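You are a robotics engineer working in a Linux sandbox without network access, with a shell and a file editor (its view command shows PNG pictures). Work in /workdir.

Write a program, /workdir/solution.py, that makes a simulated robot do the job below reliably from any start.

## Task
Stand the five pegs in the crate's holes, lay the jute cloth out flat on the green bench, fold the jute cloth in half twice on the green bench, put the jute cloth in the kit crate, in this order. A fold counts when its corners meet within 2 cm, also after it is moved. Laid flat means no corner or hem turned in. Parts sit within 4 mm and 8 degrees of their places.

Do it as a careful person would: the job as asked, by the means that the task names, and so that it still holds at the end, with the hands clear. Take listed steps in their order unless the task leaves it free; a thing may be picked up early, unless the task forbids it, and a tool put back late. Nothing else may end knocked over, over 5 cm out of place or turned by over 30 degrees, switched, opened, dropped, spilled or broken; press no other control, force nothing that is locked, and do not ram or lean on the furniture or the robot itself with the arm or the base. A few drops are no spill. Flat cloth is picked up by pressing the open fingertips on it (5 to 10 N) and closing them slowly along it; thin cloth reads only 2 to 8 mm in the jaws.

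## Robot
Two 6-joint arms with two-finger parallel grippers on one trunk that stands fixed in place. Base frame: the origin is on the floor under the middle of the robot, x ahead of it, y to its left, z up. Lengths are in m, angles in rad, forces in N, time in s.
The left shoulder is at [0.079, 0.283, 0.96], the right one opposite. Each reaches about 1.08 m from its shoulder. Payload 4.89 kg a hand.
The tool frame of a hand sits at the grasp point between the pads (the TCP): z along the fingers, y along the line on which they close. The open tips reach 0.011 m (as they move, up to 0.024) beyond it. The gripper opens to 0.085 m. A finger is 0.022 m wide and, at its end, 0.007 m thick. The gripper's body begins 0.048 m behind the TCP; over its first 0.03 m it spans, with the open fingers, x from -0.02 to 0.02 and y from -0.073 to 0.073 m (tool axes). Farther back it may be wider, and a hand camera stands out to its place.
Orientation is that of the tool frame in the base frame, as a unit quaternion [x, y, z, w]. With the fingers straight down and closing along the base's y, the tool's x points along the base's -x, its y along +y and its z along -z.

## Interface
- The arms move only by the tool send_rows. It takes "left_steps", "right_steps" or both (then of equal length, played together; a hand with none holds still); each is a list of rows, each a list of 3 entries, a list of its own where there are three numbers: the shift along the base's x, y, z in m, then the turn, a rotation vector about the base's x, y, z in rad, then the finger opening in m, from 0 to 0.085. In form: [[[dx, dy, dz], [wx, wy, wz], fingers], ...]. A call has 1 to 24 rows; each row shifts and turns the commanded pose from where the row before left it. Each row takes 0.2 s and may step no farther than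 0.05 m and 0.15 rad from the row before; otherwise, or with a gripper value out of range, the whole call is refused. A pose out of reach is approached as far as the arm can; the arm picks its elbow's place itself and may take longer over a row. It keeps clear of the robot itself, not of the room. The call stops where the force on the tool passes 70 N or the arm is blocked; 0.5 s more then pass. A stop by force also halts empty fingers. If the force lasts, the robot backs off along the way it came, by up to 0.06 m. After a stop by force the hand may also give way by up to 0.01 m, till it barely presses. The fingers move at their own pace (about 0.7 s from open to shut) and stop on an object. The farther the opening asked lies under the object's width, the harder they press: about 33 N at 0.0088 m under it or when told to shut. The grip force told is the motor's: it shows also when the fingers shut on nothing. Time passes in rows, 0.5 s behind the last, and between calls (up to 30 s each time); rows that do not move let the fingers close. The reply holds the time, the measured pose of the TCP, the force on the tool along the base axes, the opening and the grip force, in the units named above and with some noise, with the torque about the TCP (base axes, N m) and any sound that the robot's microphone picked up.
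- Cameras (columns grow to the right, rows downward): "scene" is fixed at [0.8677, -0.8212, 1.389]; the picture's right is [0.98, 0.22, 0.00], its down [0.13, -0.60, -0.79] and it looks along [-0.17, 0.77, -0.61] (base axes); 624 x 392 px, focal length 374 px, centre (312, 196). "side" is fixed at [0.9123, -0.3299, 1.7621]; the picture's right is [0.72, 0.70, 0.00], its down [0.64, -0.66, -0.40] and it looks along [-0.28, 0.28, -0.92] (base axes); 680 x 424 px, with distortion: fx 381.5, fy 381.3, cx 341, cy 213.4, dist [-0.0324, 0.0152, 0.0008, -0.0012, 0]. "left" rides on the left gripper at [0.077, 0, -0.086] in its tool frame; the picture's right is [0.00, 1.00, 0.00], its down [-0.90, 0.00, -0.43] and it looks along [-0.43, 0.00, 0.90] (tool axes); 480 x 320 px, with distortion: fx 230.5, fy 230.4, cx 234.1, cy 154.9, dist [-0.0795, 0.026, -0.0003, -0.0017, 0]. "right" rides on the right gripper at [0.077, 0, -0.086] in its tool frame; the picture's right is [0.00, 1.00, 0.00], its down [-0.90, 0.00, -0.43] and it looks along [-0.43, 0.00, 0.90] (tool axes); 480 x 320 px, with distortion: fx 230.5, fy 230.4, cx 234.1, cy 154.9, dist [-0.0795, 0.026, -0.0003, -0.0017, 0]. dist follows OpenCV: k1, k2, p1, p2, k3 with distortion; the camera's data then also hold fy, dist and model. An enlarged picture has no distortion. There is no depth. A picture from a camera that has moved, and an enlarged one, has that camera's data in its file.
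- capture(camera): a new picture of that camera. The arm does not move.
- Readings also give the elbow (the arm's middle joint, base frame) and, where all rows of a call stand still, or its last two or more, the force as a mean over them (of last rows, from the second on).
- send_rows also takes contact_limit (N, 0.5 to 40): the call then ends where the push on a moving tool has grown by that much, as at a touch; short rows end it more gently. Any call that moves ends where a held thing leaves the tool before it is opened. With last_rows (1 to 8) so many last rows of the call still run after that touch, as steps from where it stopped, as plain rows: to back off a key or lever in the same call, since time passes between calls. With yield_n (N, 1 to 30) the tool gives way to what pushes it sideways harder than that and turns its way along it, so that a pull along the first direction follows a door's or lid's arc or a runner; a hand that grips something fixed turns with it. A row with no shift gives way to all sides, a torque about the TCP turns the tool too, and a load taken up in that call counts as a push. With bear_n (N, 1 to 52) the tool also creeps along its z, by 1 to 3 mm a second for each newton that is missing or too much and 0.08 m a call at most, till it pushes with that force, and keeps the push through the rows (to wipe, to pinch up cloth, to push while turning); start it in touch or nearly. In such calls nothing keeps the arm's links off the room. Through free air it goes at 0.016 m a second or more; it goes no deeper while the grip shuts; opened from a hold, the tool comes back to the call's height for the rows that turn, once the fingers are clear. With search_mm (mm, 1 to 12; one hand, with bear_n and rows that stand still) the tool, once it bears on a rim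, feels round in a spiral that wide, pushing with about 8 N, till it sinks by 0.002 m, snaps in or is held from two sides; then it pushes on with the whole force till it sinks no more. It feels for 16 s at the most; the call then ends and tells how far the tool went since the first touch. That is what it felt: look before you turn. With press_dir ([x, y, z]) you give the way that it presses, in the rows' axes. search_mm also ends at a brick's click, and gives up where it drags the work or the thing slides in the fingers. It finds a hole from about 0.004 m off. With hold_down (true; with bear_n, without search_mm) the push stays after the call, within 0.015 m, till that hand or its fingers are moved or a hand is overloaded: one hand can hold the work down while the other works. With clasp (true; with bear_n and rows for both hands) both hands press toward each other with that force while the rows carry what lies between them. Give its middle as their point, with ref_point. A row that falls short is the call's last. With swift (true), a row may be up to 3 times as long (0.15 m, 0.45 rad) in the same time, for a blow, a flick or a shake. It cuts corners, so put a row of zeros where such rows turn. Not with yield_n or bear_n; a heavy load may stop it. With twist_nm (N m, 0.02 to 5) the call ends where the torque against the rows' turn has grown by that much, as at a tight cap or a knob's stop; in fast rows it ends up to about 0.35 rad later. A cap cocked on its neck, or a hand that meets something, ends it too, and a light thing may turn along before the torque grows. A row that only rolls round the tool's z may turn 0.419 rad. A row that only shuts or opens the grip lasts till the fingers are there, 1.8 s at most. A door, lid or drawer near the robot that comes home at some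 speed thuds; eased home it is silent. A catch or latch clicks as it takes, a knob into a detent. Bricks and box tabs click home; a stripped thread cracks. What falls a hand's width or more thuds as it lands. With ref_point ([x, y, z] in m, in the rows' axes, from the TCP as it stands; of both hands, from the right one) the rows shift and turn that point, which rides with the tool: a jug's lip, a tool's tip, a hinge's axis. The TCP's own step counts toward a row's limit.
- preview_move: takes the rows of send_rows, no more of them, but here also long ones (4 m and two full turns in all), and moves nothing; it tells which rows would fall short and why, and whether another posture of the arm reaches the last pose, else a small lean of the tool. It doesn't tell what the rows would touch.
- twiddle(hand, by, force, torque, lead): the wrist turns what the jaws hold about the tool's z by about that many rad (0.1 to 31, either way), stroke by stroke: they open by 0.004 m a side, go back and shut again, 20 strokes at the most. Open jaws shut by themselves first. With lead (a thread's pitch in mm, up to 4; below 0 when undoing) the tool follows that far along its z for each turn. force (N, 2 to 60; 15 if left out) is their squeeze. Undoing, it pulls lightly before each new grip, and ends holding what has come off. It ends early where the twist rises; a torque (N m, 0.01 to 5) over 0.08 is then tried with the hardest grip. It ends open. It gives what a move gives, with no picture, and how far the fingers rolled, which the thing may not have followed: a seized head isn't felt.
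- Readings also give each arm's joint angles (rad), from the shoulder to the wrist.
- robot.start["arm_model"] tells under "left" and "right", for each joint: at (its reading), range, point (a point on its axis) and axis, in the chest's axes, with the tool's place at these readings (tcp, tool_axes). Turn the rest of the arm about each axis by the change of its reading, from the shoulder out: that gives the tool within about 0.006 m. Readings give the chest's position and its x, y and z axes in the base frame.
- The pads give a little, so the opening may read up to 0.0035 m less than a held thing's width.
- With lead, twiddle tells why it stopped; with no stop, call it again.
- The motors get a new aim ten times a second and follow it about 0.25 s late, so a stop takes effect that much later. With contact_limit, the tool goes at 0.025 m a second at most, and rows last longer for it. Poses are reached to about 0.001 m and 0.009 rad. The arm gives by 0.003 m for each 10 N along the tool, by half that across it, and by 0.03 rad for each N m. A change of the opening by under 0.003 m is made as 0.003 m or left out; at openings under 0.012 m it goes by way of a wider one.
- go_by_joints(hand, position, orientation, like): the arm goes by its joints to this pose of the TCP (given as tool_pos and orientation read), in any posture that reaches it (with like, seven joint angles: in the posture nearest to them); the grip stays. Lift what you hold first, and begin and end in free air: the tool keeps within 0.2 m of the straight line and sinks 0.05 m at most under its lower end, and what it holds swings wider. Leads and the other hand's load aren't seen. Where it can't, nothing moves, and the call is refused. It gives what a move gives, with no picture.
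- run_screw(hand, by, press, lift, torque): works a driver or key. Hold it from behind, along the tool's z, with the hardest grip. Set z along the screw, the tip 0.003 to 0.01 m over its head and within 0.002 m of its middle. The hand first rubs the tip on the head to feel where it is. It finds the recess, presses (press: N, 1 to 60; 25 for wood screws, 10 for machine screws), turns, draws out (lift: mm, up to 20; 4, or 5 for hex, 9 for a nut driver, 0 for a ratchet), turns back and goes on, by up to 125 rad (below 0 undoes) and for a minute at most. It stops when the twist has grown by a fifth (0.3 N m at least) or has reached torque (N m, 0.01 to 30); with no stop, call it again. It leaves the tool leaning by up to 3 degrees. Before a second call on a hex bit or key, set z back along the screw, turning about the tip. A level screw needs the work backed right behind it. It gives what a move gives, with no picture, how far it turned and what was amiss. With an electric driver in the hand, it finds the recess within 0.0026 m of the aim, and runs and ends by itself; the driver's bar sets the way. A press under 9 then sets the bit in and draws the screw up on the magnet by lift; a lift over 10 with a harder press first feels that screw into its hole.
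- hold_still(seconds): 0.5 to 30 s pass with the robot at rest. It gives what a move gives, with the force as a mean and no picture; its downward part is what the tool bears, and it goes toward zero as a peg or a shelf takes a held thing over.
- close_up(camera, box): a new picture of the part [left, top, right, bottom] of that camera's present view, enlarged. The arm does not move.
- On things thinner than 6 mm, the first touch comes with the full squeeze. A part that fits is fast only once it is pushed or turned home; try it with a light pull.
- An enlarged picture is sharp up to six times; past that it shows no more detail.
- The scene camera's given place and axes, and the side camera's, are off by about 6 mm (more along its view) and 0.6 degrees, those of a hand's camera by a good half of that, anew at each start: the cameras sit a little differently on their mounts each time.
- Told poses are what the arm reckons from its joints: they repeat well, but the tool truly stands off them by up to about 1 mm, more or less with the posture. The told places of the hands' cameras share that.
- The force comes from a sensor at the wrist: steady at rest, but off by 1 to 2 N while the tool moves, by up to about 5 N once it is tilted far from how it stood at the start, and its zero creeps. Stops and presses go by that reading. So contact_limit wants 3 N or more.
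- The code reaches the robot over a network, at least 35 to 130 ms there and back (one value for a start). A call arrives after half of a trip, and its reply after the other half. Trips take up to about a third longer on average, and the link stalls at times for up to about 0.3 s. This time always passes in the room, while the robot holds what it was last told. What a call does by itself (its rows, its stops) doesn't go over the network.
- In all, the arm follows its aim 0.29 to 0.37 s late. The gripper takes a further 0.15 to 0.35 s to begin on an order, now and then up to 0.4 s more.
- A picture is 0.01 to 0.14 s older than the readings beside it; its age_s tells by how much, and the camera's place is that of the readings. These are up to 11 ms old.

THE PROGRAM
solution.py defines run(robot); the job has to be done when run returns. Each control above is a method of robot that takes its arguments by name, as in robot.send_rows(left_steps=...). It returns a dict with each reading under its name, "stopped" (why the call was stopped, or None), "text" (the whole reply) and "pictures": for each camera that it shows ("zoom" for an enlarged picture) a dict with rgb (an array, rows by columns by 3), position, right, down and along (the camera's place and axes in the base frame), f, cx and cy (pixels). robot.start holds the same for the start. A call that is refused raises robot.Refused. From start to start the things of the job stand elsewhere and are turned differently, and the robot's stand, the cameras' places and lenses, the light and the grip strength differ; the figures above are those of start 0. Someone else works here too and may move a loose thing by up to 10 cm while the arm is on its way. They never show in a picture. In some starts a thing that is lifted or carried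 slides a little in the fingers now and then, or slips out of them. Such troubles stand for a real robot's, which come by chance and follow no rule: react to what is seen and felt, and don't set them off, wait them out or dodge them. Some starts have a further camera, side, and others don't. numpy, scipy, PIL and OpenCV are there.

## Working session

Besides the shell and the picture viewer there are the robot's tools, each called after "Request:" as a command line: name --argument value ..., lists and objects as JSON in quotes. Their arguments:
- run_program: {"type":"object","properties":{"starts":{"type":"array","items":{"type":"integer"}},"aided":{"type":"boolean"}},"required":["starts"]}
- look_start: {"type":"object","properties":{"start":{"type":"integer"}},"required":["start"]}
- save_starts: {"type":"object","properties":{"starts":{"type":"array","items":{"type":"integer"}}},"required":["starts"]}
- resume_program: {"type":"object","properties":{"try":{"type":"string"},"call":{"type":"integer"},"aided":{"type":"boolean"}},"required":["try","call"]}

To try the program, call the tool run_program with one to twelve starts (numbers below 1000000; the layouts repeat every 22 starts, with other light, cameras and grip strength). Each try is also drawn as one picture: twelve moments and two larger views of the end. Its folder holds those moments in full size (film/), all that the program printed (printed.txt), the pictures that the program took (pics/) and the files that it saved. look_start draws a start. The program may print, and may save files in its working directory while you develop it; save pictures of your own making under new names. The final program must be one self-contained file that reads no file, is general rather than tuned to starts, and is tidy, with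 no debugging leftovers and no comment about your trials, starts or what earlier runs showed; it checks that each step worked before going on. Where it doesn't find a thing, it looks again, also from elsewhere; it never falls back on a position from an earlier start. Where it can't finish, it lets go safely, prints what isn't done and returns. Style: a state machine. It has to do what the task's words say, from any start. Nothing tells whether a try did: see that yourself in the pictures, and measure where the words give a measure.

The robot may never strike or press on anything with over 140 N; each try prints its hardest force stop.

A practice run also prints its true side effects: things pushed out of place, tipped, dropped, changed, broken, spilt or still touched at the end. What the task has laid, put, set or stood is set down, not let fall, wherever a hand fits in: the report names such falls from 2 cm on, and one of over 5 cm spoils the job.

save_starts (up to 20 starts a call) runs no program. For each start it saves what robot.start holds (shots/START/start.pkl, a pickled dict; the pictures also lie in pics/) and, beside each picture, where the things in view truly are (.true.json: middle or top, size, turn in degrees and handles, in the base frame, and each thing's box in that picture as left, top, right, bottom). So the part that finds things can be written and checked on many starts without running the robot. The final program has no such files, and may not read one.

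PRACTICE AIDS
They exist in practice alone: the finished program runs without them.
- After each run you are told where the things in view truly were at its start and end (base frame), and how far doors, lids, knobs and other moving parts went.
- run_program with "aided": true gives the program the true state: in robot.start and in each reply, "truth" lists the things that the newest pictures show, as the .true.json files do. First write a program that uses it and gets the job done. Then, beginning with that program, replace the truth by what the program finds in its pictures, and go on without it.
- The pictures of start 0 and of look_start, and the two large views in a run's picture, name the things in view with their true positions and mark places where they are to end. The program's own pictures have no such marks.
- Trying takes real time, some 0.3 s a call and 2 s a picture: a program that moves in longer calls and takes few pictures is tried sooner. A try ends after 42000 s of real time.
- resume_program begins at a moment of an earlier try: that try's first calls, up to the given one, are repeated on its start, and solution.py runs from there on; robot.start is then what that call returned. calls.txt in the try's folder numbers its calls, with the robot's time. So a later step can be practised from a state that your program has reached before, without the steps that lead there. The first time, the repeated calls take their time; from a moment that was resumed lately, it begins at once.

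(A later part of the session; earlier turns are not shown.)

View /workdir/pics/stg.png

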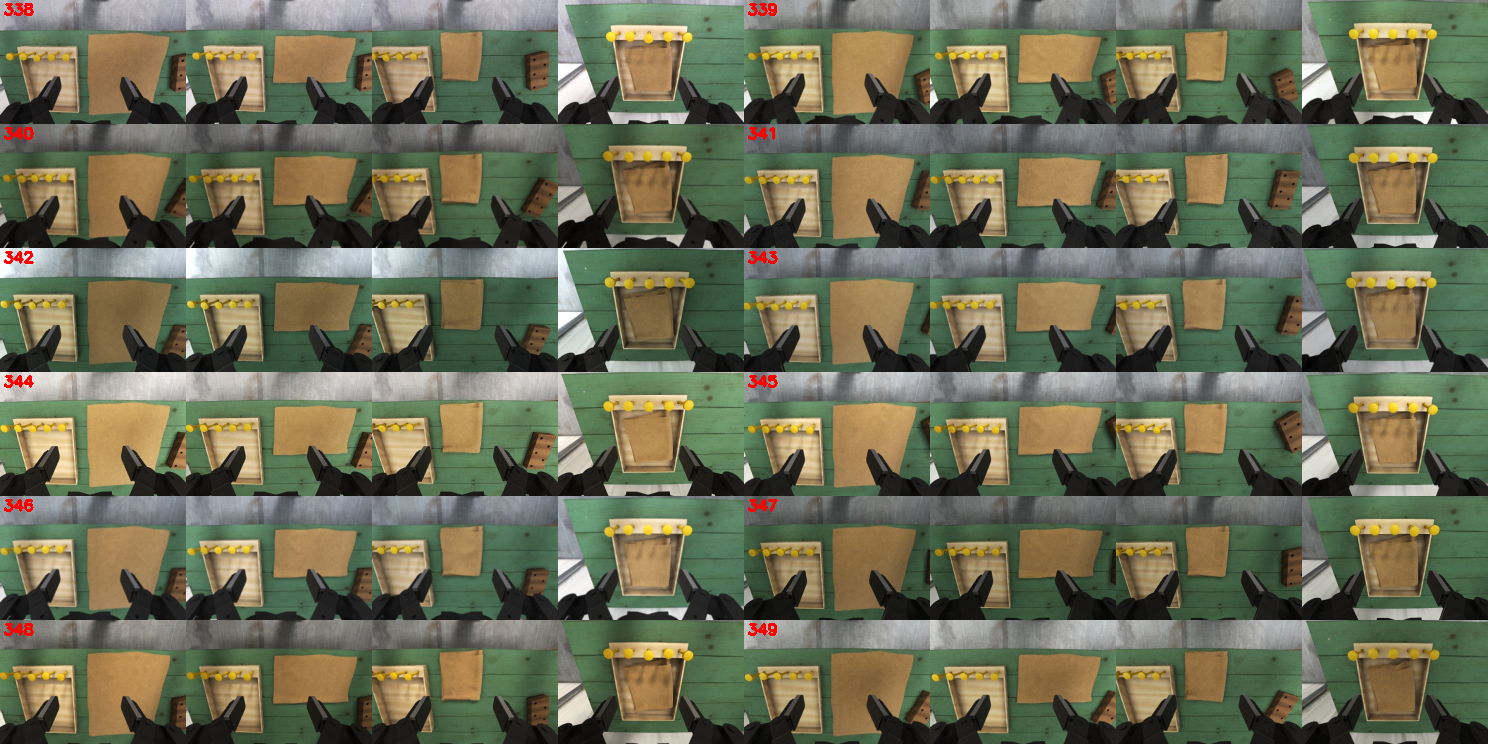

